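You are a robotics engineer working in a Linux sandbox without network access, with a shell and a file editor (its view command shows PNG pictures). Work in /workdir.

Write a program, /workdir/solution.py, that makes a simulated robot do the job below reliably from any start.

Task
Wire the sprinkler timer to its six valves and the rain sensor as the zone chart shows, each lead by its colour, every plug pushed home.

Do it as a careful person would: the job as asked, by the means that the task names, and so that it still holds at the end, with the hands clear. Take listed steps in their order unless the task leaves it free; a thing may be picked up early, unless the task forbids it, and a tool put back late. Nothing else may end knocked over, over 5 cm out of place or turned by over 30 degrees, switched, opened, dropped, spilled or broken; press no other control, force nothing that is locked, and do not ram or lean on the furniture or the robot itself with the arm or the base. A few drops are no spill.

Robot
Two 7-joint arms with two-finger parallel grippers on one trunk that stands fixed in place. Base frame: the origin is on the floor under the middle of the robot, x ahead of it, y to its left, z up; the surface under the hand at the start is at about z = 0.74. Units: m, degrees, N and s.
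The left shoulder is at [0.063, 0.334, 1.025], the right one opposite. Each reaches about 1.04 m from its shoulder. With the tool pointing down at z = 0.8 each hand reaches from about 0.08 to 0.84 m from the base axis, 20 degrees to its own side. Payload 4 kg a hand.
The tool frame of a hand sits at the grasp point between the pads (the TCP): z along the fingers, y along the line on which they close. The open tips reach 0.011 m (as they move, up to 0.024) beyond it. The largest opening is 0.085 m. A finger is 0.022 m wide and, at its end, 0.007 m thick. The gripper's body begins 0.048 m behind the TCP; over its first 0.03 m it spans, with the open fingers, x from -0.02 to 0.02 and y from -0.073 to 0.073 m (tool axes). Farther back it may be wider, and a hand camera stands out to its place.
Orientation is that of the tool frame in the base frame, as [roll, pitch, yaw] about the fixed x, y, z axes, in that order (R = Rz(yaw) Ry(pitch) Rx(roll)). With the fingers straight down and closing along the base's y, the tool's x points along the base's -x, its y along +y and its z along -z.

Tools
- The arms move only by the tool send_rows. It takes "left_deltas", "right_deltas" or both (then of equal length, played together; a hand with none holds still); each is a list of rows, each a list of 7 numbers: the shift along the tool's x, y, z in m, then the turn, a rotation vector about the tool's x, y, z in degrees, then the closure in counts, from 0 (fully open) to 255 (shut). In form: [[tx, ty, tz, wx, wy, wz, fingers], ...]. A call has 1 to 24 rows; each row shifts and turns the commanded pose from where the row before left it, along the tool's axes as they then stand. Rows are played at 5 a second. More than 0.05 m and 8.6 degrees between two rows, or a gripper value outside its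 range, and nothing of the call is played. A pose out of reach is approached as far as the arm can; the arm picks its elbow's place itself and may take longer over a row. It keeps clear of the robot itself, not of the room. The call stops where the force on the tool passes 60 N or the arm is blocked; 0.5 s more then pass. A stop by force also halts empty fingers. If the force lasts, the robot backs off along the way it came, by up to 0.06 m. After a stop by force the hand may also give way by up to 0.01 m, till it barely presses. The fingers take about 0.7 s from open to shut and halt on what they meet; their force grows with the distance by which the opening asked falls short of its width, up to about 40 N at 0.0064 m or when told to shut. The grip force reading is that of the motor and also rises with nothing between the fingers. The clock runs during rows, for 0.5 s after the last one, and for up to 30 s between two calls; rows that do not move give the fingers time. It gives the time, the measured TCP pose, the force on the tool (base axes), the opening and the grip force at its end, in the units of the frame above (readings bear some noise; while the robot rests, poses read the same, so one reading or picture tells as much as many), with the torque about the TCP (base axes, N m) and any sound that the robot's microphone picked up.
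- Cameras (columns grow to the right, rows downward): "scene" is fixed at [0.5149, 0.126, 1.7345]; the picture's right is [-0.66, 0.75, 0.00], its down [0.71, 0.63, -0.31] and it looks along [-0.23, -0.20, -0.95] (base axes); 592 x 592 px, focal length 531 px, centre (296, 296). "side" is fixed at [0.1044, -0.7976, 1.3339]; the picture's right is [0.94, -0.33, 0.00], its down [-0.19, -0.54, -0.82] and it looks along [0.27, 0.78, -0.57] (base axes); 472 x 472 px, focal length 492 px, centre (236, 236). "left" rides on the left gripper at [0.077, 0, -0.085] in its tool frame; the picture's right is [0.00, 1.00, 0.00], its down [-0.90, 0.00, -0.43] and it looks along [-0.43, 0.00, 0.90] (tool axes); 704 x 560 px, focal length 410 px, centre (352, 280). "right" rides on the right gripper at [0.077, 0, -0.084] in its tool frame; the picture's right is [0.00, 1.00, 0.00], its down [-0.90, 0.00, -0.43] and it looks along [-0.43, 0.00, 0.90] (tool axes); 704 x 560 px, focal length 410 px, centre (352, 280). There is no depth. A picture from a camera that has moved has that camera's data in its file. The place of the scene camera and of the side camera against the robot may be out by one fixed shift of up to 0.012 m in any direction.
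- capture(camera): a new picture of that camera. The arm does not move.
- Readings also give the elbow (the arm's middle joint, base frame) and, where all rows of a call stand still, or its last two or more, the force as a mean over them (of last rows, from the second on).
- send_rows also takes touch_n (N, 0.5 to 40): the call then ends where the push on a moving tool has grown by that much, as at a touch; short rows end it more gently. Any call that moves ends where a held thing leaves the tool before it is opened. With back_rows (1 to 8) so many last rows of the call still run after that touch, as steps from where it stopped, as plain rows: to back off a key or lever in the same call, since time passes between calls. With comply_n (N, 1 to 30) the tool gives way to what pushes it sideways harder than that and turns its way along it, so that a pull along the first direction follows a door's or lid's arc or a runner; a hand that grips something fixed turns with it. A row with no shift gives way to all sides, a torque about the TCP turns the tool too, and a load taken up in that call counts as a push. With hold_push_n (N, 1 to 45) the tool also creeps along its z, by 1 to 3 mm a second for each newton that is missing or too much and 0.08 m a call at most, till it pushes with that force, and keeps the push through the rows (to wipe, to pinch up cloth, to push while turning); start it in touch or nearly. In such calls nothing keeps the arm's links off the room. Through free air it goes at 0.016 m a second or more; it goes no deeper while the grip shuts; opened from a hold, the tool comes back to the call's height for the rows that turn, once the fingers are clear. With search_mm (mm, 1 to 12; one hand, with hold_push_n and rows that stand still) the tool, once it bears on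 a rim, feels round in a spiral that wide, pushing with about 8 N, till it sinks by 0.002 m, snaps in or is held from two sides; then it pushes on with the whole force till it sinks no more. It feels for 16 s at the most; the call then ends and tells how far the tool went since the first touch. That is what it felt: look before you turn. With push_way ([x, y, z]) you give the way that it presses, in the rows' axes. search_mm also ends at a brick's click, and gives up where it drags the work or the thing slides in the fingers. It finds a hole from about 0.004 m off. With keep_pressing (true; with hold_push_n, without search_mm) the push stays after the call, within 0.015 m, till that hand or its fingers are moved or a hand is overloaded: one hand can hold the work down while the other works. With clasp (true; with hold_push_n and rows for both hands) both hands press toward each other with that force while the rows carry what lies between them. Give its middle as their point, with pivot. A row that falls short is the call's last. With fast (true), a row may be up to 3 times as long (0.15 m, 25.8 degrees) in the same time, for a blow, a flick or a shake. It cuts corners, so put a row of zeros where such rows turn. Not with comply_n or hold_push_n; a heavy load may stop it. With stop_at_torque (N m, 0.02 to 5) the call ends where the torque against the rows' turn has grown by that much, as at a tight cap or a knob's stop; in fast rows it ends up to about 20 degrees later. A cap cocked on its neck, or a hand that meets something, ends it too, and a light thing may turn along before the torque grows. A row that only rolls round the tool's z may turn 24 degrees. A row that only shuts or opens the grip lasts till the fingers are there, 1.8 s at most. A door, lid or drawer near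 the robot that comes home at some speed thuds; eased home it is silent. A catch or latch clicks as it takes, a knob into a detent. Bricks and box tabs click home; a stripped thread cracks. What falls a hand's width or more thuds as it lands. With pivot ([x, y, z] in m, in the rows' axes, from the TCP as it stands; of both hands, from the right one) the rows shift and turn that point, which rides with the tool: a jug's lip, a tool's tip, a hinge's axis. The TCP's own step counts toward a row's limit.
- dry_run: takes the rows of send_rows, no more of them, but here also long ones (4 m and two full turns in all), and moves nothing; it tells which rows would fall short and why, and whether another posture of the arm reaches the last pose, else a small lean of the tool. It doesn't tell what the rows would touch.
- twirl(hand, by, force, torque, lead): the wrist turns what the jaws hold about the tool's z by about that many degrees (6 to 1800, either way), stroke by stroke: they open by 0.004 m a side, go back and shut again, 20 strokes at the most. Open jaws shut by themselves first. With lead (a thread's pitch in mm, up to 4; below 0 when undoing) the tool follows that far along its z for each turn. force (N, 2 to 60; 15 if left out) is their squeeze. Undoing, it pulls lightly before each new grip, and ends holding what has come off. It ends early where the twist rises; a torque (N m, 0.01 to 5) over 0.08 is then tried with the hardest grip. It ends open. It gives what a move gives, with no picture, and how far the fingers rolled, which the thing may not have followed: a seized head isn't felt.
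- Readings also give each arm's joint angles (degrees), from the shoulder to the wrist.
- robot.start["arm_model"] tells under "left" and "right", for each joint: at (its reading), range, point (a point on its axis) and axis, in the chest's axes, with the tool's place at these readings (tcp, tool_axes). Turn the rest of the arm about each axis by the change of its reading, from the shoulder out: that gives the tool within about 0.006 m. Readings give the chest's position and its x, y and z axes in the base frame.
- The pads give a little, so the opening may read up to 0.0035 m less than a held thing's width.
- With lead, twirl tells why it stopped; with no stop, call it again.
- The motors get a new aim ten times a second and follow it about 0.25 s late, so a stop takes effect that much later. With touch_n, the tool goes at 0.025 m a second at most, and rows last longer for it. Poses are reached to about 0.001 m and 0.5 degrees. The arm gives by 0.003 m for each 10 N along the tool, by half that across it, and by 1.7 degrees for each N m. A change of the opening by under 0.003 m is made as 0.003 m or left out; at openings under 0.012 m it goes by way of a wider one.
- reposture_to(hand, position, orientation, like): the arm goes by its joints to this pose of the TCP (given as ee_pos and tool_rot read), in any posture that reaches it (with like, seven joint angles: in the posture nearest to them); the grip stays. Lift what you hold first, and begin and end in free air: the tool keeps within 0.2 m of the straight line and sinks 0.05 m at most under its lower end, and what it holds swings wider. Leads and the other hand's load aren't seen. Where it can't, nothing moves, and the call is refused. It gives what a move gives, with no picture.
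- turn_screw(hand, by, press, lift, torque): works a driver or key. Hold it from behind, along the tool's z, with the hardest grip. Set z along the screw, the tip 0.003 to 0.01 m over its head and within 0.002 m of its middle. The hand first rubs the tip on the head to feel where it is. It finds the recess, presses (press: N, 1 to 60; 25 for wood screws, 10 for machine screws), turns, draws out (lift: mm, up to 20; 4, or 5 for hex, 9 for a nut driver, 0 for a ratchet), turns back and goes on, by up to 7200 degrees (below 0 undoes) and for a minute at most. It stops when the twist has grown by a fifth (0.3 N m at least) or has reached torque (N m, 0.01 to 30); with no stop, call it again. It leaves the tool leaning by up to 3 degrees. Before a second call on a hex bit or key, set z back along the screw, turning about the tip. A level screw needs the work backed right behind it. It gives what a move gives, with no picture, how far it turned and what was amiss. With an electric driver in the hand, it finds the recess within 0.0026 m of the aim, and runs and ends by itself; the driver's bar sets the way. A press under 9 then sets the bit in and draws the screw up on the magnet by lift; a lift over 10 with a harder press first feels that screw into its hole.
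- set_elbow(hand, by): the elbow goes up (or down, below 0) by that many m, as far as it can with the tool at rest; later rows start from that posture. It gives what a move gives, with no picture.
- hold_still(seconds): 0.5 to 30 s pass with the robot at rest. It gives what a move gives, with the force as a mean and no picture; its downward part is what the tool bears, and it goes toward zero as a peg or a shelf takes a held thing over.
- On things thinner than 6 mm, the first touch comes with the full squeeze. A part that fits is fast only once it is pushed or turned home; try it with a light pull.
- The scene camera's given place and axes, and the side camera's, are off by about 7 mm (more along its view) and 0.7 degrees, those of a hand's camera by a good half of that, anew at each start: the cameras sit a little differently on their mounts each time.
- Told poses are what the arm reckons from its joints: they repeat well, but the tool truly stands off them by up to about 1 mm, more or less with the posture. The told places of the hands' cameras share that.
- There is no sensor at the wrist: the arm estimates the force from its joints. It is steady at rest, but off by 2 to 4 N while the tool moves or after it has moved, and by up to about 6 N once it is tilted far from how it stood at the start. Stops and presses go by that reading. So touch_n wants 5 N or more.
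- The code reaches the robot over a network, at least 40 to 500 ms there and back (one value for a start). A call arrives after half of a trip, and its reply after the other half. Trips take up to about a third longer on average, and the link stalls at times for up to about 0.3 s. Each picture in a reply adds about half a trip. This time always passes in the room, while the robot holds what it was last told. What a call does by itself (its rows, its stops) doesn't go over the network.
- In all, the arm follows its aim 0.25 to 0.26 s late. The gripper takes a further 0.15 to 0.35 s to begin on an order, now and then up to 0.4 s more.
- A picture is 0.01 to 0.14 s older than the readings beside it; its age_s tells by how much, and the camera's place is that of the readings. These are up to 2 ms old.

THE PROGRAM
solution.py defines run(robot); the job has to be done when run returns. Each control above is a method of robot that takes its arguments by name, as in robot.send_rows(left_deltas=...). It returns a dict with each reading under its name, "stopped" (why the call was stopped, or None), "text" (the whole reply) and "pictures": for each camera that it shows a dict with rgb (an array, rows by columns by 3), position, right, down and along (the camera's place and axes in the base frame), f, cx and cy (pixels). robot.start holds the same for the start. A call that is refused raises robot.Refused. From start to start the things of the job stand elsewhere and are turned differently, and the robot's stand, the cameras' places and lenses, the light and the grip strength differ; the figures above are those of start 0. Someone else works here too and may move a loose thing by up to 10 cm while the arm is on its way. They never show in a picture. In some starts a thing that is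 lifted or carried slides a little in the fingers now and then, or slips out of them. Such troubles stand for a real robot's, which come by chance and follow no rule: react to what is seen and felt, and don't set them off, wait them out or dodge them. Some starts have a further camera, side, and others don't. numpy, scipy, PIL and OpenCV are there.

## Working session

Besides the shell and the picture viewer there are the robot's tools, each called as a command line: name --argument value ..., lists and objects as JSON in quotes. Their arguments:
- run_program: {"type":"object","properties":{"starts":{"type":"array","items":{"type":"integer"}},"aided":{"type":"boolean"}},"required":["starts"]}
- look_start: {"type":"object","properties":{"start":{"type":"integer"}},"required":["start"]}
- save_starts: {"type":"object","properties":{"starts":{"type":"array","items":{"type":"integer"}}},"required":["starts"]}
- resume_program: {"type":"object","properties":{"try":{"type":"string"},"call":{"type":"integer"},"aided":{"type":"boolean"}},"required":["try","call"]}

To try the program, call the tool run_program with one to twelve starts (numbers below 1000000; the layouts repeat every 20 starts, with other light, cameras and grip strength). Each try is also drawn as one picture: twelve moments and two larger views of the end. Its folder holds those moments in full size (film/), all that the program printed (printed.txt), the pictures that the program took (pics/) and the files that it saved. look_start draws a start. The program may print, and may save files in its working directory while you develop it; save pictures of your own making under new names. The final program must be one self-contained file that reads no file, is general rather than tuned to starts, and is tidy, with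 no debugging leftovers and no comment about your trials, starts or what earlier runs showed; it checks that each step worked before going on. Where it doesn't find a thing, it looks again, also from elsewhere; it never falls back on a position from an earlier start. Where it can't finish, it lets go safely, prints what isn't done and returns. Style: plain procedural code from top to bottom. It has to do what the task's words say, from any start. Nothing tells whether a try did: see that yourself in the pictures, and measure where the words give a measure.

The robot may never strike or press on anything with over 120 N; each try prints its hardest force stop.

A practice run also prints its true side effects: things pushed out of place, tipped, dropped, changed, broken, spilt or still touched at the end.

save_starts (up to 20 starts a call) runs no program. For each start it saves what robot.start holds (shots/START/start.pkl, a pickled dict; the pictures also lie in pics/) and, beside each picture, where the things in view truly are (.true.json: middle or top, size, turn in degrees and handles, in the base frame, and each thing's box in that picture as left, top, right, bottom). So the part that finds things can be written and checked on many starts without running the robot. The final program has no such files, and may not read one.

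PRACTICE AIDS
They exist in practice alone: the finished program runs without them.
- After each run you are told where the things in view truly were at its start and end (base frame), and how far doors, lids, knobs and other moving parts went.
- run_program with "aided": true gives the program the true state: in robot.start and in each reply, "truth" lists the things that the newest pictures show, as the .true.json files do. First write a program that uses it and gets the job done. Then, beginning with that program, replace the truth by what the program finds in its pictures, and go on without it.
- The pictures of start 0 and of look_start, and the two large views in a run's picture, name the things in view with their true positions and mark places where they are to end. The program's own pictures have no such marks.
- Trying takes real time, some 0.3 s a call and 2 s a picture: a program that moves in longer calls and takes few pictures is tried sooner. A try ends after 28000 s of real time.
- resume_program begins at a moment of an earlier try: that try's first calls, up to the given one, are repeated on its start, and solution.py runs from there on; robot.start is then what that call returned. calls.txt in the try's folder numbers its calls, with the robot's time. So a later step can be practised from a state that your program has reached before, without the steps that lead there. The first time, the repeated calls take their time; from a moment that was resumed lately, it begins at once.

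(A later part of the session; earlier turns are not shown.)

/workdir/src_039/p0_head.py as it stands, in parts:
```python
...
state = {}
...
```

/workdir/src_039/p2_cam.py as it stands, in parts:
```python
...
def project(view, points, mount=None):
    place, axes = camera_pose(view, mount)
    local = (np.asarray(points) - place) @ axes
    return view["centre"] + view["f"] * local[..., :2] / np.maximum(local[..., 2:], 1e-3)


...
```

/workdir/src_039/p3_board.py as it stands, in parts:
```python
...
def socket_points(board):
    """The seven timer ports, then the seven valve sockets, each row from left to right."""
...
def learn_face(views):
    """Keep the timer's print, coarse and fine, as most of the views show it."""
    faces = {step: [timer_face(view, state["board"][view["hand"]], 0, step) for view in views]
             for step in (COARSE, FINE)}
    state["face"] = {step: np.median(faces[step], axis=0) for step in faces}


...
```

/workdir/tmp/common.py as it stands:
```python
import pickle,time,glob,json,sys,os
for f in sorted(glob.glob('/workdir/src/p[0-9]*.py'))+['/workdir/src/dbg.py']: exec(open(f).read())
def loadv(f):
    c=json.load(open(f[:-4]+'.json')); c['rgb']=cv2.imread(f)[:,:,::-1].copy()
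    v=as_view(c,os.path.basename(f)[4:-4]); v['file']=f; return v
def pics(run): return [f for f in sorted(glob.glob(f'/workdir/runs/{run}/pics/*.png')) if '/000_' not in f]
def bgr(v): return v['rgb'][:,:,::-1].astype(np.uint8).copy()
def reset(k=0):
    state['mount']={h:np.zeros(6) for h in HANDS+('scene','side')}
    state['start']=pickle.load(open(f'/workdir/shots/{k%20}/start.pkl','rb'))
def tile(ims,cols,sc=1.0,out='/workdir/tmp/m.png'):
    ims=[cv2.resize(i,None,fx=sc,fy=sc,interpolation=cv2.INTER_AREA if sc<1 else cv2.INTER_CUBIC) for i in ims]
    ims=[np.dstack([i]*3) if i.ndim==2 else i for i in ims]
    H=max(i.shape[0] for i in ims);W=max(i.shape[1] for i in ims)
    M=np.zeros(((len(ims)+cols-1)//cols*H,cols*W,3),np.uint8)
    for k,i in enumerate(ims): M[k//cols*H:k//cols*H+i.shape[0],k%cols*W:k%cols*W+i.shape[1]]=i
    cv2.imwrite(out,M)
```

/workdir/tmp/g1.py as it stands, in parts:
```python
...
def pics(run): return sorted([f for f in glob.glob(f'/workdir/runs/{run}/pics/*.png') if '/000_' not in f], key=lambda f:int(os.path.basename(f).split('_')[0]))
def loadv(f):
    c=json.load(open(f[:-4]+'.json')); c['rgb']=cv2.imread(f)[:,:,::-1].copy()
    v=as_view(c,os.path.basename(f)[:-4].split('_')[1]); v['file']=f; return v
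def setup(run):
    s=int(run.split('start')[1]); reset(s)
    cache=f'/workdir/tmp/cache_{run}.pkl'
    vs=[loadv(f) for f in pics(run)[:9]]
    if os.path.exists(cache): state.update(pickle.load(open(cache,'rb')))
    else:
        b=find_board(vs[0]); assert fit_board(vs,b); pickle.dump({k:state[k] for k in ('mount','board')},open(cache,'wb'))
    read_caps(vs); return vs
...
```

run_program --starts '[403,404,406,408,409,410,411,412,414,415,416,417]' --aided false

```text
start 403: the program ran to its end; ended at 1647 s after 795 calls; force stops 0; side effects: none; picture: runs/039_start403/film.png
truly, at the start (base frame, m): orange lead middle [0.324, -0.483, 0.752]; orange plug middle [0.294, -0.385, 0.755], turned -155.0 degrees; orange plug middle [0.33, -0.381, 0.755], turned -48.0 degrees; yellow lead middle [0.251, 0.197, 0.752]; yellow plug middle [0.234, 0.097, 0.755], turned -105.0 degrees; yellow plug middle [0.27, 0.097, 0.755], turned -65.0 degrees; red lead middle [0.319, 0.198, 0.752]; red plug middle [0.302, 0.098, 0.755], turned -49.0 degrees; red plug middle [0.338, 0.098, 0.755], turned -82.0 degrees; white lead middle [0.387, 0.199, 0.752]; white plug middle [0.37, 0.099, 0.755], turned -71.0 degrees; white plug middle [0.406, 0.099, 0.755], turned -30.0 degrees; green lead middle [0.391, -0.475, 0.752]; green plug middle [0.362, -0.377, 0.755], turned -70.0 degrees; green plug middle [0.398, -0.373, 0.755], turned 9.0 degrees; blue lead middle [0.455, 0.2, 0.752]
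truly, at the end (base frame, m): orange lead middle [0.366, -0.124, 0.826]; orange plug middle [0.317, -0.179, 0.83], turned 82.0 degrees; orange plug middle [0.433, -0.07, 0.802], turned 108.0 degrees; yellow lead middle [0.346, -0.171, 0.866]; yellow plug middle [0.426, -0.178, 0.802], turned 75.0 degrees; yellow plug middle [0.323, -0.089, 0.831], turned 75.0 degrees; red lead middle [0.36, -0.084, 0.894]; red plug middle [0.431, -0.106, 0.802], turned 75.0 degrees; red plug middle [0.329, 0.001, 0.83], turned 87.0 degrees; white lead middle [0.378, -0.302, 0.892]; white plug middle [0.421, -0.25, 0.802], turned 78.0 degrees; white plug middle [0.311, -0.269, 0.83], turned 86.0 degrees; green lead middle [0.39, -0.004, 0.901]; green plug middle [0.436, -0.034, 0.803], turned 102.0 degrees; green plug middle [0.326, -0.045, 0.83], turned 89.0 degrees; blue lead middle [0.354, -0.212, 0.892]

start 404: the program ran to its end; ended at 1621 s after 797 calls; force stops 0; side effects: none; picture: runs/039_start404/film.png
truly, at the start (base frame, m): orange lead middle [0.309, -0.339, 0.752]; orange plug middle [0.279, -0.241, 0.755], turned -155.0 degrees; orange plug middle [0.315, -0.237, 0.755], turned -48.0 degrees; yellow lead middle [0.28, 0.35, 0.752]; yellow plug middle [0.256, 0.251, 0.755], turned -109.0 degrees; yellow plug middle [0.292, 0.249, 0.755], turned -69.0 degrees; red lead middle [0.348, 0.347, 0.752]; red plug middle [0.324, 0.247, 0.755], turned -53.0 degrees; red plug middle [0.36, 0.245, 0.755], turned -86.0 degrees; white lead middle [0.416, 0.343, 0.752]; white plug middle [0.392, 0.243, 0.755], turned -75.0 degrees; white plug middle [0.428, 0.241, 0.755], turned -34.0 degrees; green lead middle [0.376, -0.331, 0.752];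 green plug middle [0.347, -0.233, 0.755], turned -70.0 degrees; green plug middle [0.383, -0.229, 0.755], turned 9.0 degrees; blue lead middle [0.484, 0.338, 0.752]
truly, at the end (base frame, m): orange lead middle [0.363, 0.017, 0.833]; orange plug middle [0.33, -0.039, 0.83], turned 86.0 degrees; orange plug middle [0.439, 0.077, 0.802], turned 108.0 degrees; yellow lead middle [0.372, 0.021, 0.842]; yellow plug middle [0.331, 0.051, 0.83], turned 90.0 degrees; yellow plug middle [0.438, -0.031, 0.802], turned 74.0 degrees; red lead middle [0.369, 0.06, 0.896]; red plug middle [0.439, 0.041, 0.802], turned 75.0 degrees; red plug middle [0.333, 0.141, 0.83], turned 89.0 degrees; white lead middle [0.397, -0.158, 0.892]; white plug middle [0.438, -0.103, 0.803], turned 79.0 degrees; white plug middle [0.329, -0.129, 0.83], turned 89.0 degrees; green lead middle [0.39, 0.138, 0.901]; green plug middle [0.44, 0.113, 0.803], turned 101.0 degrees; green plug middle [0.332, 0.096, 0.83], turned 91.0 degrees; blue lead middle [0.37, -0.068, 0.894]

start 406: the program ran to its end; ended at 1561 s after 776 calls; force stops 0; side effects: none; picture: runs/039_start406/film.png
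truly, at the start (base frame, m): orange lead middle [0.316, -0.391, 0.752]; orange plug middle [0.295, -0.291, 0.755], turned -160.0 degrees; orange plug middle [0.331, -0.29, 0.755], turned -53.0 degrees; yellow lead middle [0.268, 0.297, 0.752]; yellow plug middle [0.25, 0.197, 0.755], turned -106.0 degrees; yellow plug middle [0.286, 0.197, 0.755], turned -66.0 degrees; red lead middle [0.336, 0.298, 0.752]; red plug middle [0.318, 0.197, 0.755], turned -49.0 degrees; red plug middle [0.354, 0.197, 0.755], turned -82.0 degrees; white lead middle [0.404, 0.298, 0.752]; white plug middle [0.386, 0.197, 0.755], turned -72.0 degrees; white plug middle [0.422, 0.197, 0.755], turned -30.0 degrees; green lead middle [0.384, -0.388, 0.752]; green plug middle [0.363, -0.289, 0.755], turned -75.0 degrees; green plug middle [0.399, -0.288, 0.755], turned 4.0 degrees; blue lead middle [0.472, 0.298, 0.752]
truly, at the end (base frame, m): orange lead middle [0.382, -0.03, 0.835]; orange plug middle [0.337, -0.081, 0.83], turned 86.0 degrees; orange plug middle [0.446, 0.036, 0.802], turned 109.0 degrees; yellow lead middle [0.37, -0.03, 0.831]; yellow plug middle [0.338, 0.009, 0.83], turned 90.0 degrees; yellow plug middle [0.445, -0.072, 0.802], turned 74.0 degrees; red lead middle [0.362, 0.024, 0.859]; red plug middle [0.446, -0.001, 0.802], turned 75.0 degrees; red plug middle [0.338, 0.1, 0.831], turned 90.0 degrees; white lead middle [0.405, -0.198, 0.894]; white plug middle [0.445, -0.145, 0.802], turned 78.0 degrees; white plug middle [0.336, -0.171, 0.83], turned 89.0 degrees; green lead middle [0.379, 0.102, 0.825]; green plug middle [0.446, 0.072, 0.802], turned 101.0 degrees; green plug middle [0.337, 0.054, 0.831], turned 93.0 degrees; blue lead middle [0.373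, -0.115, 0.887]

start 408: the program ran to its end; ended at 1530 s after 807 calls; force stops 0; side effects: none; picture: runs/039_start408/film.png
truly, at the start (base frame, m): orange lead middle [0.352, -0.328, 0.752]; orange plug middle [0.334, -0.227, 0.755], turned -162.0 degrees; orange plug middle [0.37, -0.227, 0.755], turned -54.0 degrees; yellow lead middle [0.321, 0.352, 0.752]; yellow plug middle [0.298, 0.253, 0.755], turned -109.0 degrees; yellow plug middle [0.334, 0.251, 0.755], turned -69.0 degrees; red lead middle [0.389, 0.349, 0.752]; red plug middle [0.366, 0.249, 0.755], turned -52.0 degrees; red plug middle [0.402, 0.247, 0.755], turned -85.0 degrees; white lead middle [0.456, 0.345, 0.752]; white plug middle [0.434, 0.246, 0.755], turned -75.0 degrees; white plug middle [0.47, 0.244, 0.755], turned -33.0 degrees; green lead middle [0.42, -0.327, 0.752]; green plug middle [0.402, -0.227, 0.755], turned -77.0 degrees; green plug middle [0.438, -0.227, 0.755], turned 2.0 degrees; blue lead middle [0.525, 0.342, 0.752]
truly, at the end (base frame, m): orange lead middle [0.426, 0.032, 0.833]; orange plug middle [0.507, 0.073, 0.802], turned 106.0 degrees; orange plug middle [0.406, -0.05, 0.83], turned 97.0 degrees; yellow lead middle [0.448, -0.025, 0.902]; yellow plug middle [0.514, -0.035, 0.802], turned 75.0 degrees; yellow plug middle [0.401, 0.04, 0.83], turned 92.0 degrees; red lead middle [0.44, 0.053, 0.898]; red plug middle [0.51, 0.037, 0.802], turned 75.0 degrees; red plug middle [0.396, 0.13, 0.83], turned 93.0 degrees; white lead middle [0.481, -0.161, 0.895]; white plug middle [0.517, -0.107, 0.802], turned 78.0 degrees; white plug middle [0.41, -0.14, 0.83], turned 93.0 degrees; green lead middle [0.444, 0.15, 0.872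]; green plug middle [0.506, 0.109, 0.802], turned 101.0 degrees; green plug middle [0.399, 0.085, 0.83], turned 96.0 degrees; blue lead middle [0.448, -0.075, 0.896]

start 409: the program ran to its end; ended at 1555 s after 815 calls; force stops 0; side effects: none; picture: runs/039_start409/film.png
truly, at the start (base frame, m): orange lead middle [0.309, -0.476, 0.752]; orange plug middle [0.286, -0.376, 0.755], turned -159.0 degrees; orange plug middle [0.322, -0.375, 0.755], turned -52.0 degrees; yellow lead middle [0.253, 0.197, 0.752]; yellow plug middle [0.24, 0.096, 0.755], turned -103.0 degrees; yellow plug middle [0.276, 0.098, 0.755], turned -63.0 degrees; red lead middle [0.321, 0.201, 0.752]; red plug middle [0.308, 0.1, 0.755], turned -46.0 degrees; red plug middle [0.344, 0.102, 0.755], turned -79.0 degrees; white lead middle [0.388, 0.205, 0.752]; white plug middle [0.376, 0.104, 0.755], turned -69.0 degrees; white plug middle [0.412, 0.106, 0.755], turned -27.0 degrees; green lead middle [0.377, -0.473, 0.752]; green plug middle [0.354, -0.373, 0.755], turned -74.0 degrees; green plug middle [0.39, -0.372, 0.755], turned 4.0 degrees; blue lead middle [0.457, 0.209, 0.752]
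truly, at the end (base frame, m): orange lead middle [0.336, -0.122, 0.833]; orange plug middle [0.297, -0.173, 0.83], turned 80.0 degrees; orange plug middle [0.417, -0.069, 0.802], turned 107.0 degrees; yellow lead middle [0.338, -0.162, 0.897]; yellow plug middle [0.405, -0.177, 0.802], turned 75.0 degrees; yellow plug middle [0.307, -0.084, 0.83], turned 83.0 degrees; red lead middle [0.346, -0.08, 0.895]; red plug middle [0.414, -0.105, 0.802], turned 75.0 degrees; red plug middle [0.318, 0.006, 0.83], turned 84.0 degrees; white lead middle [0.351, -0.3, 0.891]; white plug middle [0.397, -0.248, 0.802], turned 78.0 degrees; white plug middle [0.286, -0.262, 0.83], turned 83.0 degrees; green lead middle [0.371, 0.016, 0.876]; green plug middle [0.422, -0.033, 0.802], turned 102.0 degrees; green plug middle [0.312, -0.039, 0.83], turned 85.0 degrees; blue lead middle [0.329, -0.21, 0.889]

start 410: the program ran to its end; ended at 1732 s after 790 calls; force stops 0; side effects: none; picture: runs/039_start410/film.png
truly, at the start (base frame, m): orange lead middle [0.322, -0.404, 0.752]; orange plug middle [0.317, -0.302, 0.755], turned -169.0 degrees; orange plug middle [0.353, -0.307, 0.755], turned -62.0 degrees; yellow lead middle [0.301, 0.25, 0.752]; yellow plug middle [0.281, 0.15, 0.755], turned -106.0 degrees; yellow plug middle [0.317, 0.149, 0.755], turned -71.0 degrees; red lead middle [0.369, 0.249, 0.752]; red plug middle [0.349, 0.149, 0.755], turned -50.0 degrees; red plug middle [0.385, 0.148, 0.755], turned -83.0 degrees; white lead middle [0.437, 0.248, 0.752]; white plug middle [0.417, 0.148, 0.755], turned -73.0 degrees; white plug middle [0.453, 0.147, 0.755], turned -31.0 degrees; green lead middle [0.389, -0.413, 0.752]; green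 plug middle [0.385, -0.311, 0.755], turned -85.0 degrees; green plug middle [0.42, -0.316, 0.755], turned -6.0 degrees; blue lead middle [0.505, 0.247, 0.752]
truly, at the end (base frame, m): orange lead middle [0.409, -0.039, 0.835]; orange plug middle [0.492, -0.001, 0.803], turned 106.0 degrees; orange plug middle [0.385, -0.119, 0.831], turned 95.0 degrees; yellow lead middle [0.426, -0.099, 0.9]; yellow plug middle [0.493, -0.109, 0.802], turned 75.0 degrees; yellow plug middle [0.385, -0.028, 0.83], turned 90.0 degrees; red lead middle [0.423, -0.018, 0.897]; red plug middle [0.493, -0.037, 0.802], turned 75.0 degrees; red plug middle [0.384, 0.062, 0.831], turned 91.0 degrees; white lead middle [0.454, -0.24, 0.89]; white plug middle [0.494, -0.181, 0.802], turned 79.0 degrees; white plug middle [0.385, -0.208, 0.831], turned 90.0 degrees; green lead middle [0.434, 0.079, 0.876]; green plug middle [0.493, 0.035, 0.803], turned 100.0 degrees; green plug middle [0.385, 0.016, 0.83], turned 93.0 degrees; blue lead middle [0.412, -0.14, 0.859]

start 411: the program ran to its end; ended at 1505 s after 796 calls; force stops 0; side effects: none; picture: runs/039_start411/film.png
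truly, at the start (base frame, m): orange lead middle [0.406, -0.365, 0.752]; orange plug middle [0.391, -0.264, 0.755], turned -163.0 degrees; orange plug middle [0.427, -0.265, 0.755], turned -56.0 degrees; yellow lead middle [0.361, 0.3, 0.752]; yellow plug middle [0.342, 0.2, 0.755], turned -107.0 degrees; yellow plug middle [0.378, 0.2, 0.755], turned -67.0 degrees; red lead middle [0.43, 0.3, 0.752]; red plug middle [0.41, 0.199, 0.755], turned -50.0 degrees; red plug middle [0.446, 0.199, 0.755], turned -83.0 degrees; white lead middle [0.497, 0.299, 0.752]; white plug middle [0.478, 0.198, 0.755], turned -73.0 degrees; white plug middle [0.514, 0.198, 0.755], turned -31.0 degrees; green lead middle [0.474, -0.367, 0.752]; green plug middle [0.459, -0.266, 0.755], turned -79.0 degrees; green plug middle [0.495, -0.267, 0.755], turned 0.0 degrees; blue lead middle [0.566, 0.297, 0.752]
truly, at the end (base frame, m): orange lead middle [0.452, 0.002, 0.832]; orange plug middle [0.537, 0.034, 0.802], turned 105.0 degrees; orange plug middle [0.422, -0.076, 0.83], turned 91.0 degrees; yellow lead middle [0.465, -0.061, 0.898]; yellow plug middle [0.531, -0.074, 0.802], turned 75.0 degrees; yellow plug middle [0.427, 0.014, 0.83], turned 86.0 degrees; red lead middle [0.467, 0.021, 0.896]; red plug middle [0.535, -0.002, 0.802], turned 74.0 degrees; red plug middle [0.433, 0.104, 0.83], turned 86.0 degrees; white lead middle [0.484, -0.197, 0.894]; white plug middle [0.526, -0.146, 0.802], turned 78.0 degrees; white plug middle [0.416, -0.166, 0.83], turned 86.0 degrees; green lead middle [0.483, 0.116, 0.878]; green plug middle [0.54, 0.07, 0.802], turned 100.0 degrees; green plug middle [0.43, 0.058, 0.831], turned 89.0 degrees; blue lead middle [0.455, -0.096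, 0.873]

start 412: the program ran to its end; ended at 1600 s after 815 calls; force stops 0; side effects: none; picture: runs/039_start412/film.png
truly, at the start (base frame, m): orange lead middle [0.363, -0.329, 0.752]; orange plug middle [0.344, -0.228, 0.755], turned -161.0 degrees; orange plug middle [0.38, -0.228, 0.755], turned -54.0 degrees; yellow lead middle [0.312, 0.357, 0.752]; yellow plug middle [0.293, 0.257, 0.755], turned -107.0 degrees; yellow plug middle [0.329, 0.257, 0.755], turned -67.0 degrees; red lead middle [0.38, 0.357, 0.752]; red plug middle [0.361, 0.256, 0.755], turned -50.0 degrees; red plug middle [0.397, 0.256, 0.755], turned -83.0 degrees; white lead middle [0.448, 0.356, 0.752]; white plug middle [0.429, 0.256, 0.755], turned -73.0 degrees; white plug middle [0.465, 0.255, 0.755], turned -31.0 degrees; green lead middle [0.431, -0.327, 0.752]; green plug middle [0.412, -0.227, 0.755], turned -76.0 degrees; green plug middle [0.448, -0.227, 0.755], turned 3.0 degrees; blue lead middle [0.516, 0.355, 0.752]
truly, at the end (base frame, m): orange lead middle [0.364, 0.049, 0.834]; orange plug middle [0.444, 0.093, 0.803], turned 106.0 degrees; orange plug middle [0.346, -0.032, 0.83], turned 99.0 degrees; yellow lead middle [0.38, -0.006, 0.873]; yellow plug middle [0.453, -0.015, 0.802], turned 76.0 degrees; yellow plug middle [0.339, 0.058, 0.831], turned 94.0 degrees; red lead middle [0.371, 0.064, 0.888]; red plug middle [0.447, 0.057, 0.803], turned 75.0 degrees; red plug middle [0.332, 0.147, 0.83], turned 95.0 degrees; white lead middle [0.424, -0.147, 0.89]; white plug middle [0.459, -0.087, 0.802], turned 79.0 degrees; white plug middle [0.353, -0.122, 0.83], turned 94.0 degrees; green lead middle [0.379, 0.168, 0.874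]; green plug middle [0.442, 0.129, 0.802], turned 101.0 degrees; green plug middle [0.335, 0.102, 0.83], turned 98.0 degrees; blue lead middle [0.383, -0.062, 0.89]

start 414: the program ran to its end; ended at 1496 s after 798 calls; force stops 0; side effects: none; picture: runs/039_start414/film.png
truly, at the start (base frame, m): orange lead middle [0.366, -0.391, 0.752]; orange plug middle [0.344, -0.291, 0.755], turned -159.0 degrees; orange plug middle [0.38, -0.29, 0.755], turned -52.0 degrees; yellow lead middle [0.318, 0.297, 0.752]; yellow plug middle [0.3, 0.197, 0.755], turned -106.0 degrees; yellow plug middle [0.336, 0.197, 0.755], turned -66.0 degrees; red lead middle [0.386, 0.298, 0.752]; red plug middle [0.368, 0.197, 0.755], turned -49.0 degrees; red plug middle [0.404, 0.197, 0.755], turned -82.0 degrees; white lead middle [0.454, 0.298, 0.752]; white plug middle [0.436, 0.197, 0.755], turned -72.0 degrees; white plug middle [0.472, 0.197, 0.755], turned -30.0 degrees; green lead middle [0.434, -0.388, 0.752]; green plug middle [0.412, -0.288, 0.755], turned -75.0 degrees; green plug middle [0.448, -0.287, 0.755], turned 4.0 degrees; blue lead middle [0.522, 0.298, 0.752]
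truly, at the end (base frame, m): orange lead middle [0.419, -0.004, 0.835]; orange plug middle [0.499, 0.043, 0.802], turned 106.0 degrees; orange plug middle [0.404, -0.086, 0.831], turned 101.0 degrees; yellow lead middle [0.442, -0.07, 0.886]; yellow plug middle [0.511, -0.065, 0.802], turned 75.0 degrees; yellow plug middle [0.395, 0.004, 0.831], turned 97.0 degrees; red lead middle [0.433, 0.019, 0.898]; red plug middle [0.503, 0.007, 0.802], turned 75.0 degrees; red plug middle [0.385, 0.093, 0.83], turned 96.0 degrees; white lead middle [0.486, -0.194, 0.894]; white plug middle [0.519, -0.137, 0.802], turned 79.0 degrees; white plug middle [0.414, -0.175, 0.83], turned 96.0 degrees; green lead middle [0.431, 0.115, 0.874]; green plug middle [0.495, 0.079, 0.802], turned 101.0 degrees; green plug middle [0.39, 0.048, 0.83], turned 99.0 degrees; blue lead middle [0.447, -0.11, 0.895]

start 415: the program ran to its end; ended at 1580 s after 783 calls; force stops 0; side effects: none; picture: runs/039_start415/film.png
truly, at the start (base frame, m): orange lead middle [0.29, -0.471, 0.752]; orange plug middle [0.276, -0.37, 0.755], turned -164.0 degrees; orange plug middle [0.312, -0.371, 0.755], turned -56.0 degrees; yellow lead middle [0.275, 0.21, 0.752]; yellow plug middle [0.252, 0.111, 0.755], turned -109.0 degrees; yellow plug middle [0.288, 0.109, 0.755], turned -69.0 degrees; red lead middle [0.343, 0.207, 0.752]; red plug middle [0.32, 0.107, 0.755], turned -53.0 degrees; red plug middle [0.356, 0.105, 0.755], turned -86.0 degrees; white lead middle [0.411, 0.203, 0.752]; white plug middle [0.388, 0.103, 0.755], turned -75.0 degrees; white plug middle [0.424, 0.102, 0.755], turned -33.0 degrees; green lead middle [0.358, -0.473, 0.752]; green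 plug middle [0.344, -0.372, 0.755], turned -79.0 degrees; green plug middle [0.38, -0.373, 0.755], turned 0.0 degrees; blue lead middle [0.479, 0.199, 0.752]
truly, at the end (base frame, m): orange lead middle [0.382, -0.126, 0.835]; orange plug middle [0.345, -0.18, 0.83], turned 81.0 degrees; orange plug middle [0.462, -0.072, 0.803], turned 108.0 degrees; yellow lead middle [0.385, -0.171, 0.882]; yellow plug middle [0.454, -0.18, 0.802], turned 75.0 degrees; yellow plug middle [0.353, -0.09, 0.831], turned 85.0 degrees; red lead middle [0.384, -0.089, 0.886]; red plug middle [0.46, -0.108, 0.802], turned 75.0 degrees; red plug middle [0.361, 0.0, 0.83], turned 86.0 degrees; white lead middle [0.389, -0.309, 0.843]; white plug middle [0.447, -0.252, 0.802], turned 79.0 degrees; white plug middle [0.337, -0.269, 0.83], turned 84.0 degrees; green lead middle [0.422, -0.001, 0.896]; green plug middle [0.466, -0.036, 0.802], turned 102.0 degrees; green plug middle [0.357, -0.045, 0.83], turned 87.0 degrees; blue lead middle [0.38, -0.214, 0.891]

start 416: the program ran to its end; ended at 1798 s after 788 calls; force stops 0; side effects: none; picture: runs/039_start416/film.png
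truly, at the start (base frame, m): orange lead middle [0.363, -0.272, 0.752]; orange plug middle [0.334, -0.174, 0.755], turned -155.0 degrees; orange plug middle [0.369, -0.17, 0.755], turned -48.0 degrees; yellow lead middle [0.318, 0.397, 0.752]; yellow plug middle [0.3, 0.297, 0.755], turned -106.0 degrees; yellow plug middle [0.336, 0.297, 0.755], turned -66.0 degrees; red lead middle [0.386, 0.398, 0.752]; red plug middle [0.368, 0.297, 0.755], turned -49.0 degrees; red plug middle [0.404, 0.297, 0.755], turned -82.0 degrees; white lead middle [0.454, 0.398, 0.752]; white plug middle [0.436, 0.297, 0.755], turned -72.0 degrees; white plug middle [0.472, 0.297, 0.755], turned -30.0 degrees; green lead middle [0.43, -0.264, 0.752]; green plug middle [0.401, -0.166, 0.755], turned -70.0 degrees; green plug middle [0.437, -0.162, 0.755], turned 8.0 degrees; blue lead middle [0.522, 0.398, 0.752]
truly, at the end (base frame, m): orange lead middle [0.436, 0.108, 0.832]; orange plug middle [0.522, 0.142, 0.802], turned 105.0 degrees; orange plug middle [0.407, 0.031, 0.831], turned 91.0 degrees; yellow lead middle [0.445, 0.082, 0.842]; yellow plug middle [0.413, 0.121, 0.83], turned 87.0 degrees; yellow plug middle [0.516, 0.034, 0.803], turned 73.0 degrees; red lead middle [0.452, 0.128, 0.897]; red plug middle [0.52, 0.105, 0.802], turned 75.0 degrees; red plug middle [0.418, 0.211, 0.83], turned 86.0 degrees; white lead middle [0.468, -0.095, 0.889]; white plug middle [0.512, -0.039, 0.802], turned 79.0 degrees; white plug middle [0.402, -0.059, 0.83], turned 86.0 degrees; green lead middle [0.466, 0.226, 0.869]; green plug middle [0.525, 0.177, 0.802], turned 99.0 degrees; green plug middle [0.416, 0.165, 0.83], turned 90.0 degrees; blue lead middle [0.446, -0.001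, 0.894]

start 417: the program ran to its end; ended at 1611 s after 775 calls; force stops 0; side effects: none; picture: runs/039_start417/film.png
truly, at the start (base frame, m): orange lead middle [0.297, -0.372, 0.752]; orange plug middle [0.28, -0.272, 0.755], turned -162.0 degrees; orange plug middle [0.316, -0.272, 0.755], turned -55.0 degrees; yellow lead middle [0.272, 0.307, 0.752]; yellow plug middle [0.25, 0.208, 0.755], turned -109.0 degrees; yellow plug middle [0.286, 0.207, 0.755], turned -69.0 degrees; red lead middle [0.34, 0.305, 0.752]; red plug middle [0.318, 0.205, 0.755], turned -52.0 degrees; red plug middle [0.354, 0.204, 0.755], turned -85.0 degrees; white lead middle [0.408, 0.302, 0.752]; white plug middle [0.386, 0.202, 0.755], turned -75.0 degrees; white plug middle [0.422, 0.201, 0.755], turned -33.0 degrees; green lead middle [0.365, -0.373, 0.752]; green plug middle [0.348, -0.272, 0.755], turned -78.0 degrees; green plug middle [0.384, -0.273, 0.755], turned 1.0 degrees; blue lead middle [0.476, 0.299, 0.752]
truly, at the end (base frame, m): orange lead middle [0.345, -0.026, 0.834]; orange plug middle [0.312, -0.082, 0.83], turned 85.0 degrees; orange plug middle [0.421, 0.033, 0.802], turned 108.0 degrees; yellow lead middle [0.354, -0.022, 0.845]; yellow plug middle [0.313, 0.008, 0.831], turned 89.0 degrees; yellow plug middle [0.42, -0.074, 0.802], turned 74.0 degrees; red lead middle [0.352, 0.018, 0.897]; red plug middle [0.421, -0.002, 0.802], turned 75.0 degrees; red plug middle [0.315, 0.099, 0.83], turned 89.0 degrees; white lead middle [0.378, -0.203, 0.89]; white plug middle [0.419, -0.147, 0.802], turned 79.0 degrees; white plug middle [0.31, -0.172, 0.83], turned 89.0 degrees; green lead middle [0.366, 0.112, 0.881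]; green plug middle [0.422, 0.07, 0.802], turned 101.0 degrees; green plug middle [0.314, 0.053, 0.83], turned 91.0 degrees; blue lead middle [0.344, -0.117, 0.884]
```

```bash
cd /workdir; wc -c runs/039*/printed.txt; cmp solution.py keep/final_039.py && echo same; cat tmp/ends.py; echo ----; cat tmp/h6.py; echo ----; cat tmp/h7.py; ls runs/039_start403 runs/039_start403/film; ls runs/039_start403/pics | tail -6
```

```text
0 runs/039_start403/printed.txt
0 runs/039_start404/printed.txt
0 runs/039_start406/printed.txt
0 runs/039_start408/printed.txt
0 runs/039_start409/printed.txt
0 runs/039_start410/printed.txt
0 runs/039_start411/printed.txt
0 runs/039_start412/printed.txt
0 runs/039_start414/printed.txt
0 runs/039_start415/printed.txt
0 runs/039_start416/printed.txt
0 runs/039_start417/printed.txt
0 total
same
import cv2,glob,sys,os,numpy as np
ims=[]
for d in sorted(glob.glob('/workdir/runs/%s_start*'%sys.argv[1])):
    fs=sorted(glob.glob(d+'/pics/*.png'),key=lambda f:int(os.path.basename(f).split('_')[0]))
    im=cv2.resize(cv2.imread(fs[-1])[130:400,130:574],None,fx=1.42,fy=1.42,interpolation=cv2.INTER_CUBIC)
    cv2.putText(im,d[-3:],(5,28),0,1,(0,0,255),2); ims.append(im)
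while len(ims)%3: ims.append(ims[0]*0)
cv2.imwrite('/workdir/tmp/m.png',np.vstack([np.hstack(ims[i:i+3]) for i in range(0,len(ims),3)]))
----
exec(open('/workdir/tmp/g1.py').read().split("if __name__")[0])
valve=int(sys.argv[1]); ims=[]
for run in [r for r in sorted(os.listdir('runs')) if r[:3] in sys.argv[2:]]:
    vs=setup(run); learn_face(vs)
    fs=pics(run); v=loadv(fs[-1]); follow_board(v)
    P=socket_points(state['board']['left'])[7+valve]+0.006*Z; px=project(v,P); s=410/((P-v['place'])@v['axes'])[2]*0.026
    M=np.array([[100/s,0,100-px[0]*100/s],[0,100/s,100-px[1]*100/s]])
    im=cv2.warpAffine(bgr(v),M,(200,200),flags=cv2.INTER_CUBIC)
    cv2.putText(im,run[9:],(3,18),0,0.6,(255,255,255),2); ims.append(im)
tile(ims,9,1.0)
----
exec(open('/workdir/tmp/g1.py').read().split("if __name__")[0])
dbg=lambda *a:None
for run in sys.argv[1:]:
    vs=setup(run); learn_face(vs); b0=state['board']['left'].copy(); out=[]
    calls=[l.split() for l in open(f'runs/{run}/calls.txt')]; caps=[int(c[0]) for c in calls if c[3]=='capture']
    for k,f in enumerate(pics(run)):
        c=json.load(open(f[:-4]+'.json'))
        if k<12 or not (1.08<c['position'][2]<1.3 and c['along'][2]<-0.7): continue
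        v=loadv(f); px=project(v,socket_points(state['board'][v['hand']])[3])
        if not(50<px[0]<650 and 20<px[1]<420): continue
        if follow_board(v):
            d=state['board']['left']-b0; out.append(f"{caps[k]}{v['hand'][0]}:{d[0]*1000:.0f},{d[1]*1000:.0f},{d[3]:.1f}")
    print(run,' '.join(out))
runs/039_start403:
calls.txt
film
film.png
pics
printed.txt
solution.py

runs/039_start403/film:
00_0s.png
01_57s.png
02_115s.png
03_180s.png
04_265s.png
05_372s.png
06_580s.png
07_814s.png
08_1002s.png
09_1173s.png
10_1449s.png
11_1647s.png
815_right.json
815_right.png
850_left.json
850_left.png
853_left.json
853_left.png
```

```bash
cd /workdir; python tmp/ends.py 039; cp tmp/m.png tmp/ends_039.png; python -c "
from PIL import Image; print(Image.open('/workdir/tmp/ends_039.png').size)"
```

```text
(1890, 1532)
```

View /workdir/tmp/ends_039.png

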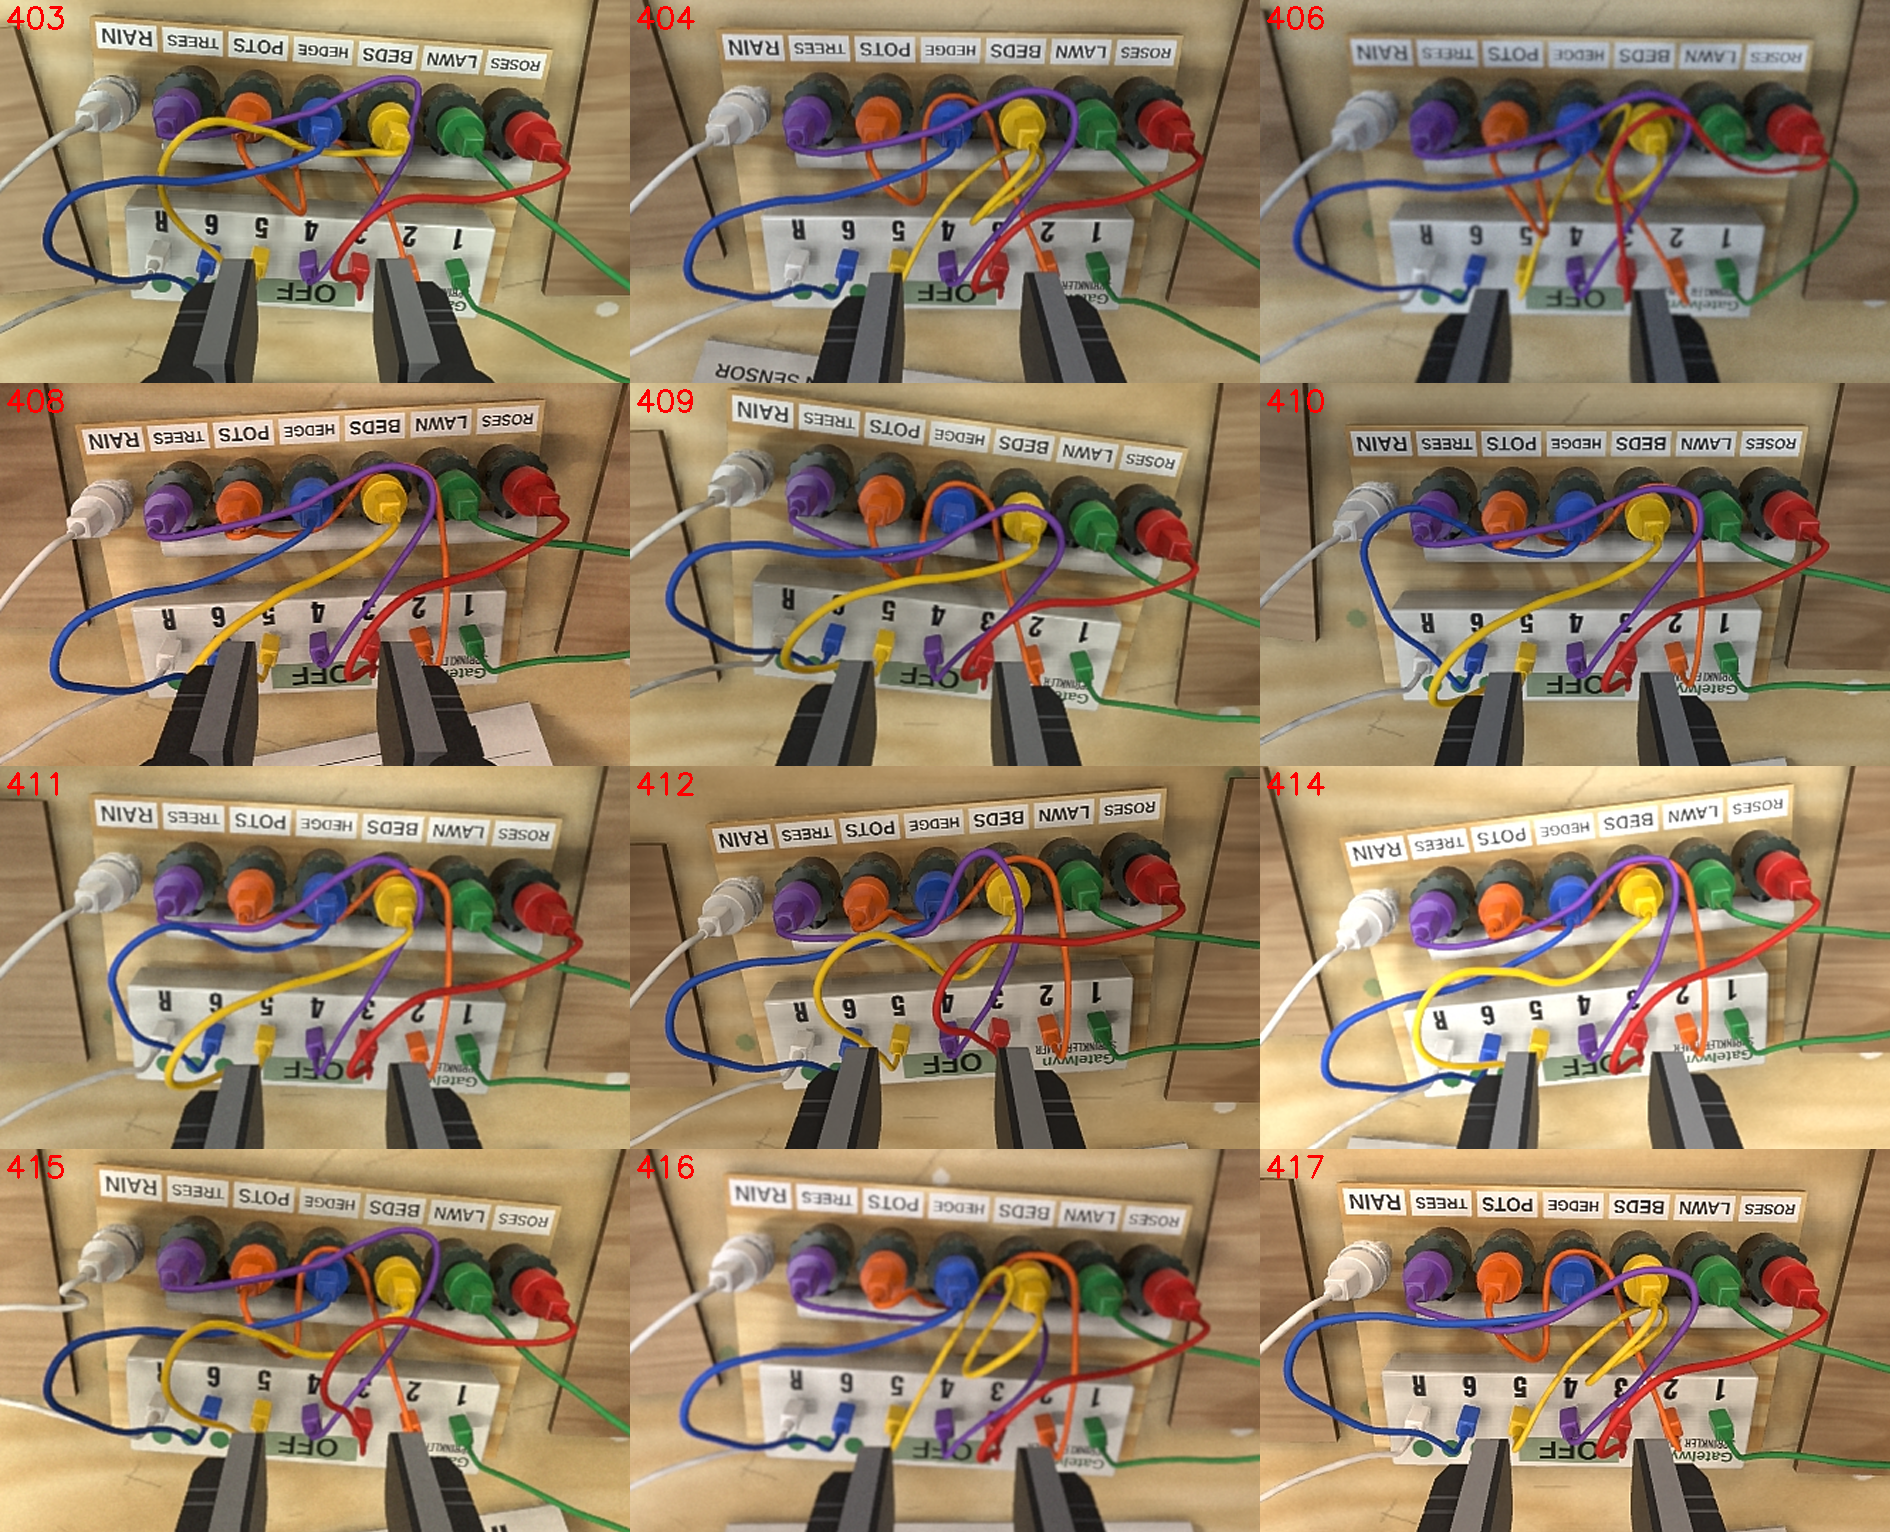

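```bash
cd /workdir; for r in $(ls runs | grep ^039); do (OMP_NUM_THREADS=1 python tmp/h7.py $r > tmp/h7_$r.txt 2>&1 &) ; done; sleep 150; cat tmp/h7_039*.txt; pgrep -fc h7.py; nproc
```

```text
039_start403 78l:0,0,0.0 118l:0,0,0.0 184l:0,0,0.0 226l:0,0,0.0 289l:0,0,0.0 332l:0,0,0.0 397r:0,0,0.0 436r:0,0,0.0 499r:0,0,0.0 538r:0,0,0.0 600r:0,0,0.0 639r:0,0,0.0 717r:0,0,0.0 757r:0,0,0.0 791l:0,0,0.0 794l:0,0,0.0
039_start404 77l:0,0,0.0 116l:0,0,0.0 179l:0,0,0.0 217l:0,0,0.0 279l:0,0,0.0 320l:0,0,0.0 392r:0,0,0.0 430r:0,0,0.0 492r:0,0,0.0 530r:0,0,0.0 594r:0,0,0.0 632r:0,0,0.0 702r:0,0,0.0 758r:0,0,0.0 793l:0,0,0.0 796l:0,0,0.0
039_start406 77l:0,0,0.0 117l:0,0,0.0 179l:0,0,0.0 217l:0,0,0.0 279l:0,0,0.0 319l:0,0,0.0 387r:0,0,0.0 428r:0,0,0.0 490r:0,0,0.0 530r:0,0,0.0 594r:0,0,0.0 635r:0,0,0.0 699r:0,0,0.0 739r:0,0,0.0 772l:0,0,0.0 775l:0,0,0.0
039_start408 76l:0,0,0.0 115l:0,0,0.0 180l:0,0,0.0 220l:0,0,0.0 285l:0,0,0.0 324l:0,0,0.0 390r:0,0,0.0 432r:0,0,0.0 498r:0,0,0.0 551r:0,0,0.0 616r:0,0,0.0 657r:0,0,0.0 729r:0,0,0.0 770r:0,0,0.0 803l:0,0,0.0 806l:0,0,0.0
039_start409 77l:0,0,0.0 116l:0,0,0.0 181l:0,0,0.0 244l:0,0,0.0 312l:0,0,0.0 353l:0,0,0.0 418r:0,0,0.0 463r:0,0,0.0 527r:0,0,0.0 573r:0,0,0.0 636r:0,0,0.0 674r:0,0,0.0 739r:0,0,0.0 778r:0,0,0.0 811l:0,0,0.0 814l:0,0,0.0
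039_start410 76l:0,0,0.0 117l:0,0,0.0 179l:0,0,0.0 217l:0,0,0.0 281l:0,0,0.0 322l:0,0,0.0 386r:0,0,0.0 428r:0,0,0.0 493r:0,0,0.0 535r:0,0,0.0 598r:0,0,0.0 638r:0,0,0.0 711r:0,0,0.0 751r:0,0,0.0 786l:0,0,0.0 789l:0,0,0.0
039_start411 76l:0,0,0.0 116l:0,0,0.0 181l:0,0,0.0 222l:0,0,0.0 287l:0,0,0.0 329l:0,0,0.0 395r:0,0,0.0 442r:0,0,0.0 506r:0,0,0.0 546r:0,0,0.0 609r:0,0,0.0 649r:0,0,0.0 716r:0,0,0.0 758r:0,0,0.0 792l:0,0,0.0 795l:0,0,0.0
039_start412 76l:0,0,0.0 129l:0,0,0.0 192l:0,0,0.0 231l:0,0,0.0 294l:0,0,0.0 335l:0,0,0.0 402r:0,0,0.0 440r:0,0,0.0 505r:0,0,0.0 545r:0,0,0.0 608r:0,0,0.0 649r:0,0,0.0 733r:0,0,0.0 775r:0,0,0.0 811l:0,0,0.0 814l:0,0,0.0
039_start414 76l:0,0,0.0 118l:0,0,0.0 181l:0,0,0.0 222l:0,0,0.0 288l:0,0,0.0 328l:0,0,0.0 396r:0,0,0.0 436r:0,0,0.0 502r:0,0,0.0 543r:0,0,0.0 607r:0,0,0.0 646r:0,0,0.0 717r:0,0,0.0 757r:0,0,0.0 794l:0,0,0.0 797l:0,0,0.0
039_start415 76l:0,0,0.0 114l:0,0,0.0 177l:0,0,0.0 218l:0,0,0.0 283l:0,0,0.0 324l:0,0,0.0 392r:0,0,0.0 431r:0,0,0.0 494r:0,0,0.0 533r:0,0,0.0 598r:0,0,0.0 635r:0,0,0.0 706r:0,0,0.0 746r:0,0,0.0 779l:0,0,0.0 782l:0,0,0.0
039_start416 77l:0,0,0.0 116l:0,0,0.0 179l:0,0,0.0 218l:0,0,0.0 281l:0,0,0.0 321l:0,0,0.0 384r:0,0,0.0 425r:0,0,0.0 491r:0,0,0.0 532r:0,0,0.0 598r:0,0,0.0 639r:0,0,0.0 707r:0,0,0.0 750r:0,0,0.0 784l:0,0,0.0 787l:0,0,0.0
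039_start417 77l:0,0,0.0 115l:0,0,0.0 177l:0,0,0.0 216l:0,0,0.0 279l:0,0,0.0 320l:0,0,0.0 383r:0,0,0.0 423r:0,0,0.0 487r:0,0,0.0 526r:0,0,0.0 590r:0,0,0.0 629r:0,0,0.0 698r:0,0,0.0 738r:0,0,0.0 771l:0,0,0.0 774l:0,0,0.0
0
2
```

```bash
cd /workdir; cat > tmp/h9.py <<'E'
exec(open('/workdir/tmp/g1.py').read().split("if __name__")[0])
dbg=lambda *a:None
rows=[[],[],[],[]]; charts=[]
for run in [r for r in sorted(os.listdir('runs')) if r[:3]==sys.argv[1]]:
    vs=setup(run); learn_face(vs); fs=pics(run)
    for r,(idx,f) in enumerate([(7+3,fs[-2]),(7+5,fs[-2]),(5,fs[-2]),(3,fs[-2])]):
        v=loadv(f); P=socket_points(state['board']['left'])[idx]+0.008*Z; px=project(v,P); s=410/((P-v['place'])@v['axes'])[2]*0.026
        M=np.array([[80/s,0,80-px[0]*80/s],[0,80/s,80-px[1]*80/s]])
        im=cv2.warpAffine(bgr(v),M,(160,160),flags=cv2.INTER_CUBIC)
        cv2.putText(im,run[9:],(3,18),0,0.6,(255,255,255),2); rows[r].append(im)
cv2.imwrite('/workdir/tmp/close_%s.png'%sys.argv[1],np.vstack([np.hstack(r) for r in rows]))
E
python tmp/h9.py 039; head -3 runs/039_start409/calls.txt; sed -n '181,246p' runs/039_start409/calls.txt | cut -c1-200; ls runs/039_start409/pics | sort -n | head -30
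```

```text
1 8.2 s reposture_to
2 9.4 s reposture_to
3 10.6 s hold_still
181 402.4 s capture
182 405.4 s send_rows
183 407.0 s send_rows
184 409.0 s send_rows
185 409.8 s send_rows
186 410.6 s send_rows
187 411.4 s send_rows
188 412.2 s send_rows
189 413.0 s send_rows
190 413.9 s send_rows
191 414.7 s send_rows
192 415.5 s send_rows
193 416.4 s send_rows
194 417.2 s send_rows
195 418.1 s send_rows
196 424.7 s send_rows
197 425.5 s send_rows
198 426.4 s send_rows
199 427.2 s send_rows
200 428.0 s send_rows
201 428.8 s send_rows
202 429.6 s send_rows
203 430.4 s send_rows
204 431.2 s send_rows
205 432.1 s send_rows
206 432.9 s send_rows
207 433.7 s send_rows
208 435.3 s send_rows
209 436.1 s send_rows
210 437.0 s send_rows
211 437.9 s send_rows
212 438.7 s send_rows
213 439.5 s send_rows
214 440.3 s send_rows
215 441.1 s send_rows
216 441.9 s send_rows
217 442.7 s send_rows
218 443.6 s send_rows
219 444.5 s send_rows
220 451.1 s send_rows
221 451.9 s send_rows
222 452.7 s send_rows
223 453.5 s send_rows
224 454.3 s send_rows
225 455.1 s send_rows
226 456.0 s send_rows
227 456.8 s send_rows
228 457.6 s send_rows
229 458.4 s send_rows
230 459.2 s send_rows
231 460.0 s send_rows
232 460.8 s send_rows
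233 462.1 s send_rows
234 469.9 s send_rows
235 472.0 s send_rows
236 473.6 s send_rows
237 474.8 s send_rows
238 477.0 s send_rows
239 478.6 s send_rows
240 480.7 s send_rows
241 482.9 s send_rows
242 484.9 s send_rows
243 487.4 s send_rows
244 487.5 s capture
245 490.3 s send_rows
246 492.3 s send_rows
000_left.json
000_left.png
000_right.json
000_right.png
000_scene.json
000_scene.png
000_side.json
000_side.png
005_left.json
005_left.png
009_left.json
009_left.png
013_left.json
013_left.png
017_left.json
017_left.png
021_left.json
021_left.png
028_right.json
028_right.png
032_right.json
032_right.png
036_right.json
036_right.png
040_right.json
040_right.png
043_right.json
043_right.png
049_left.json
049_left.png
```

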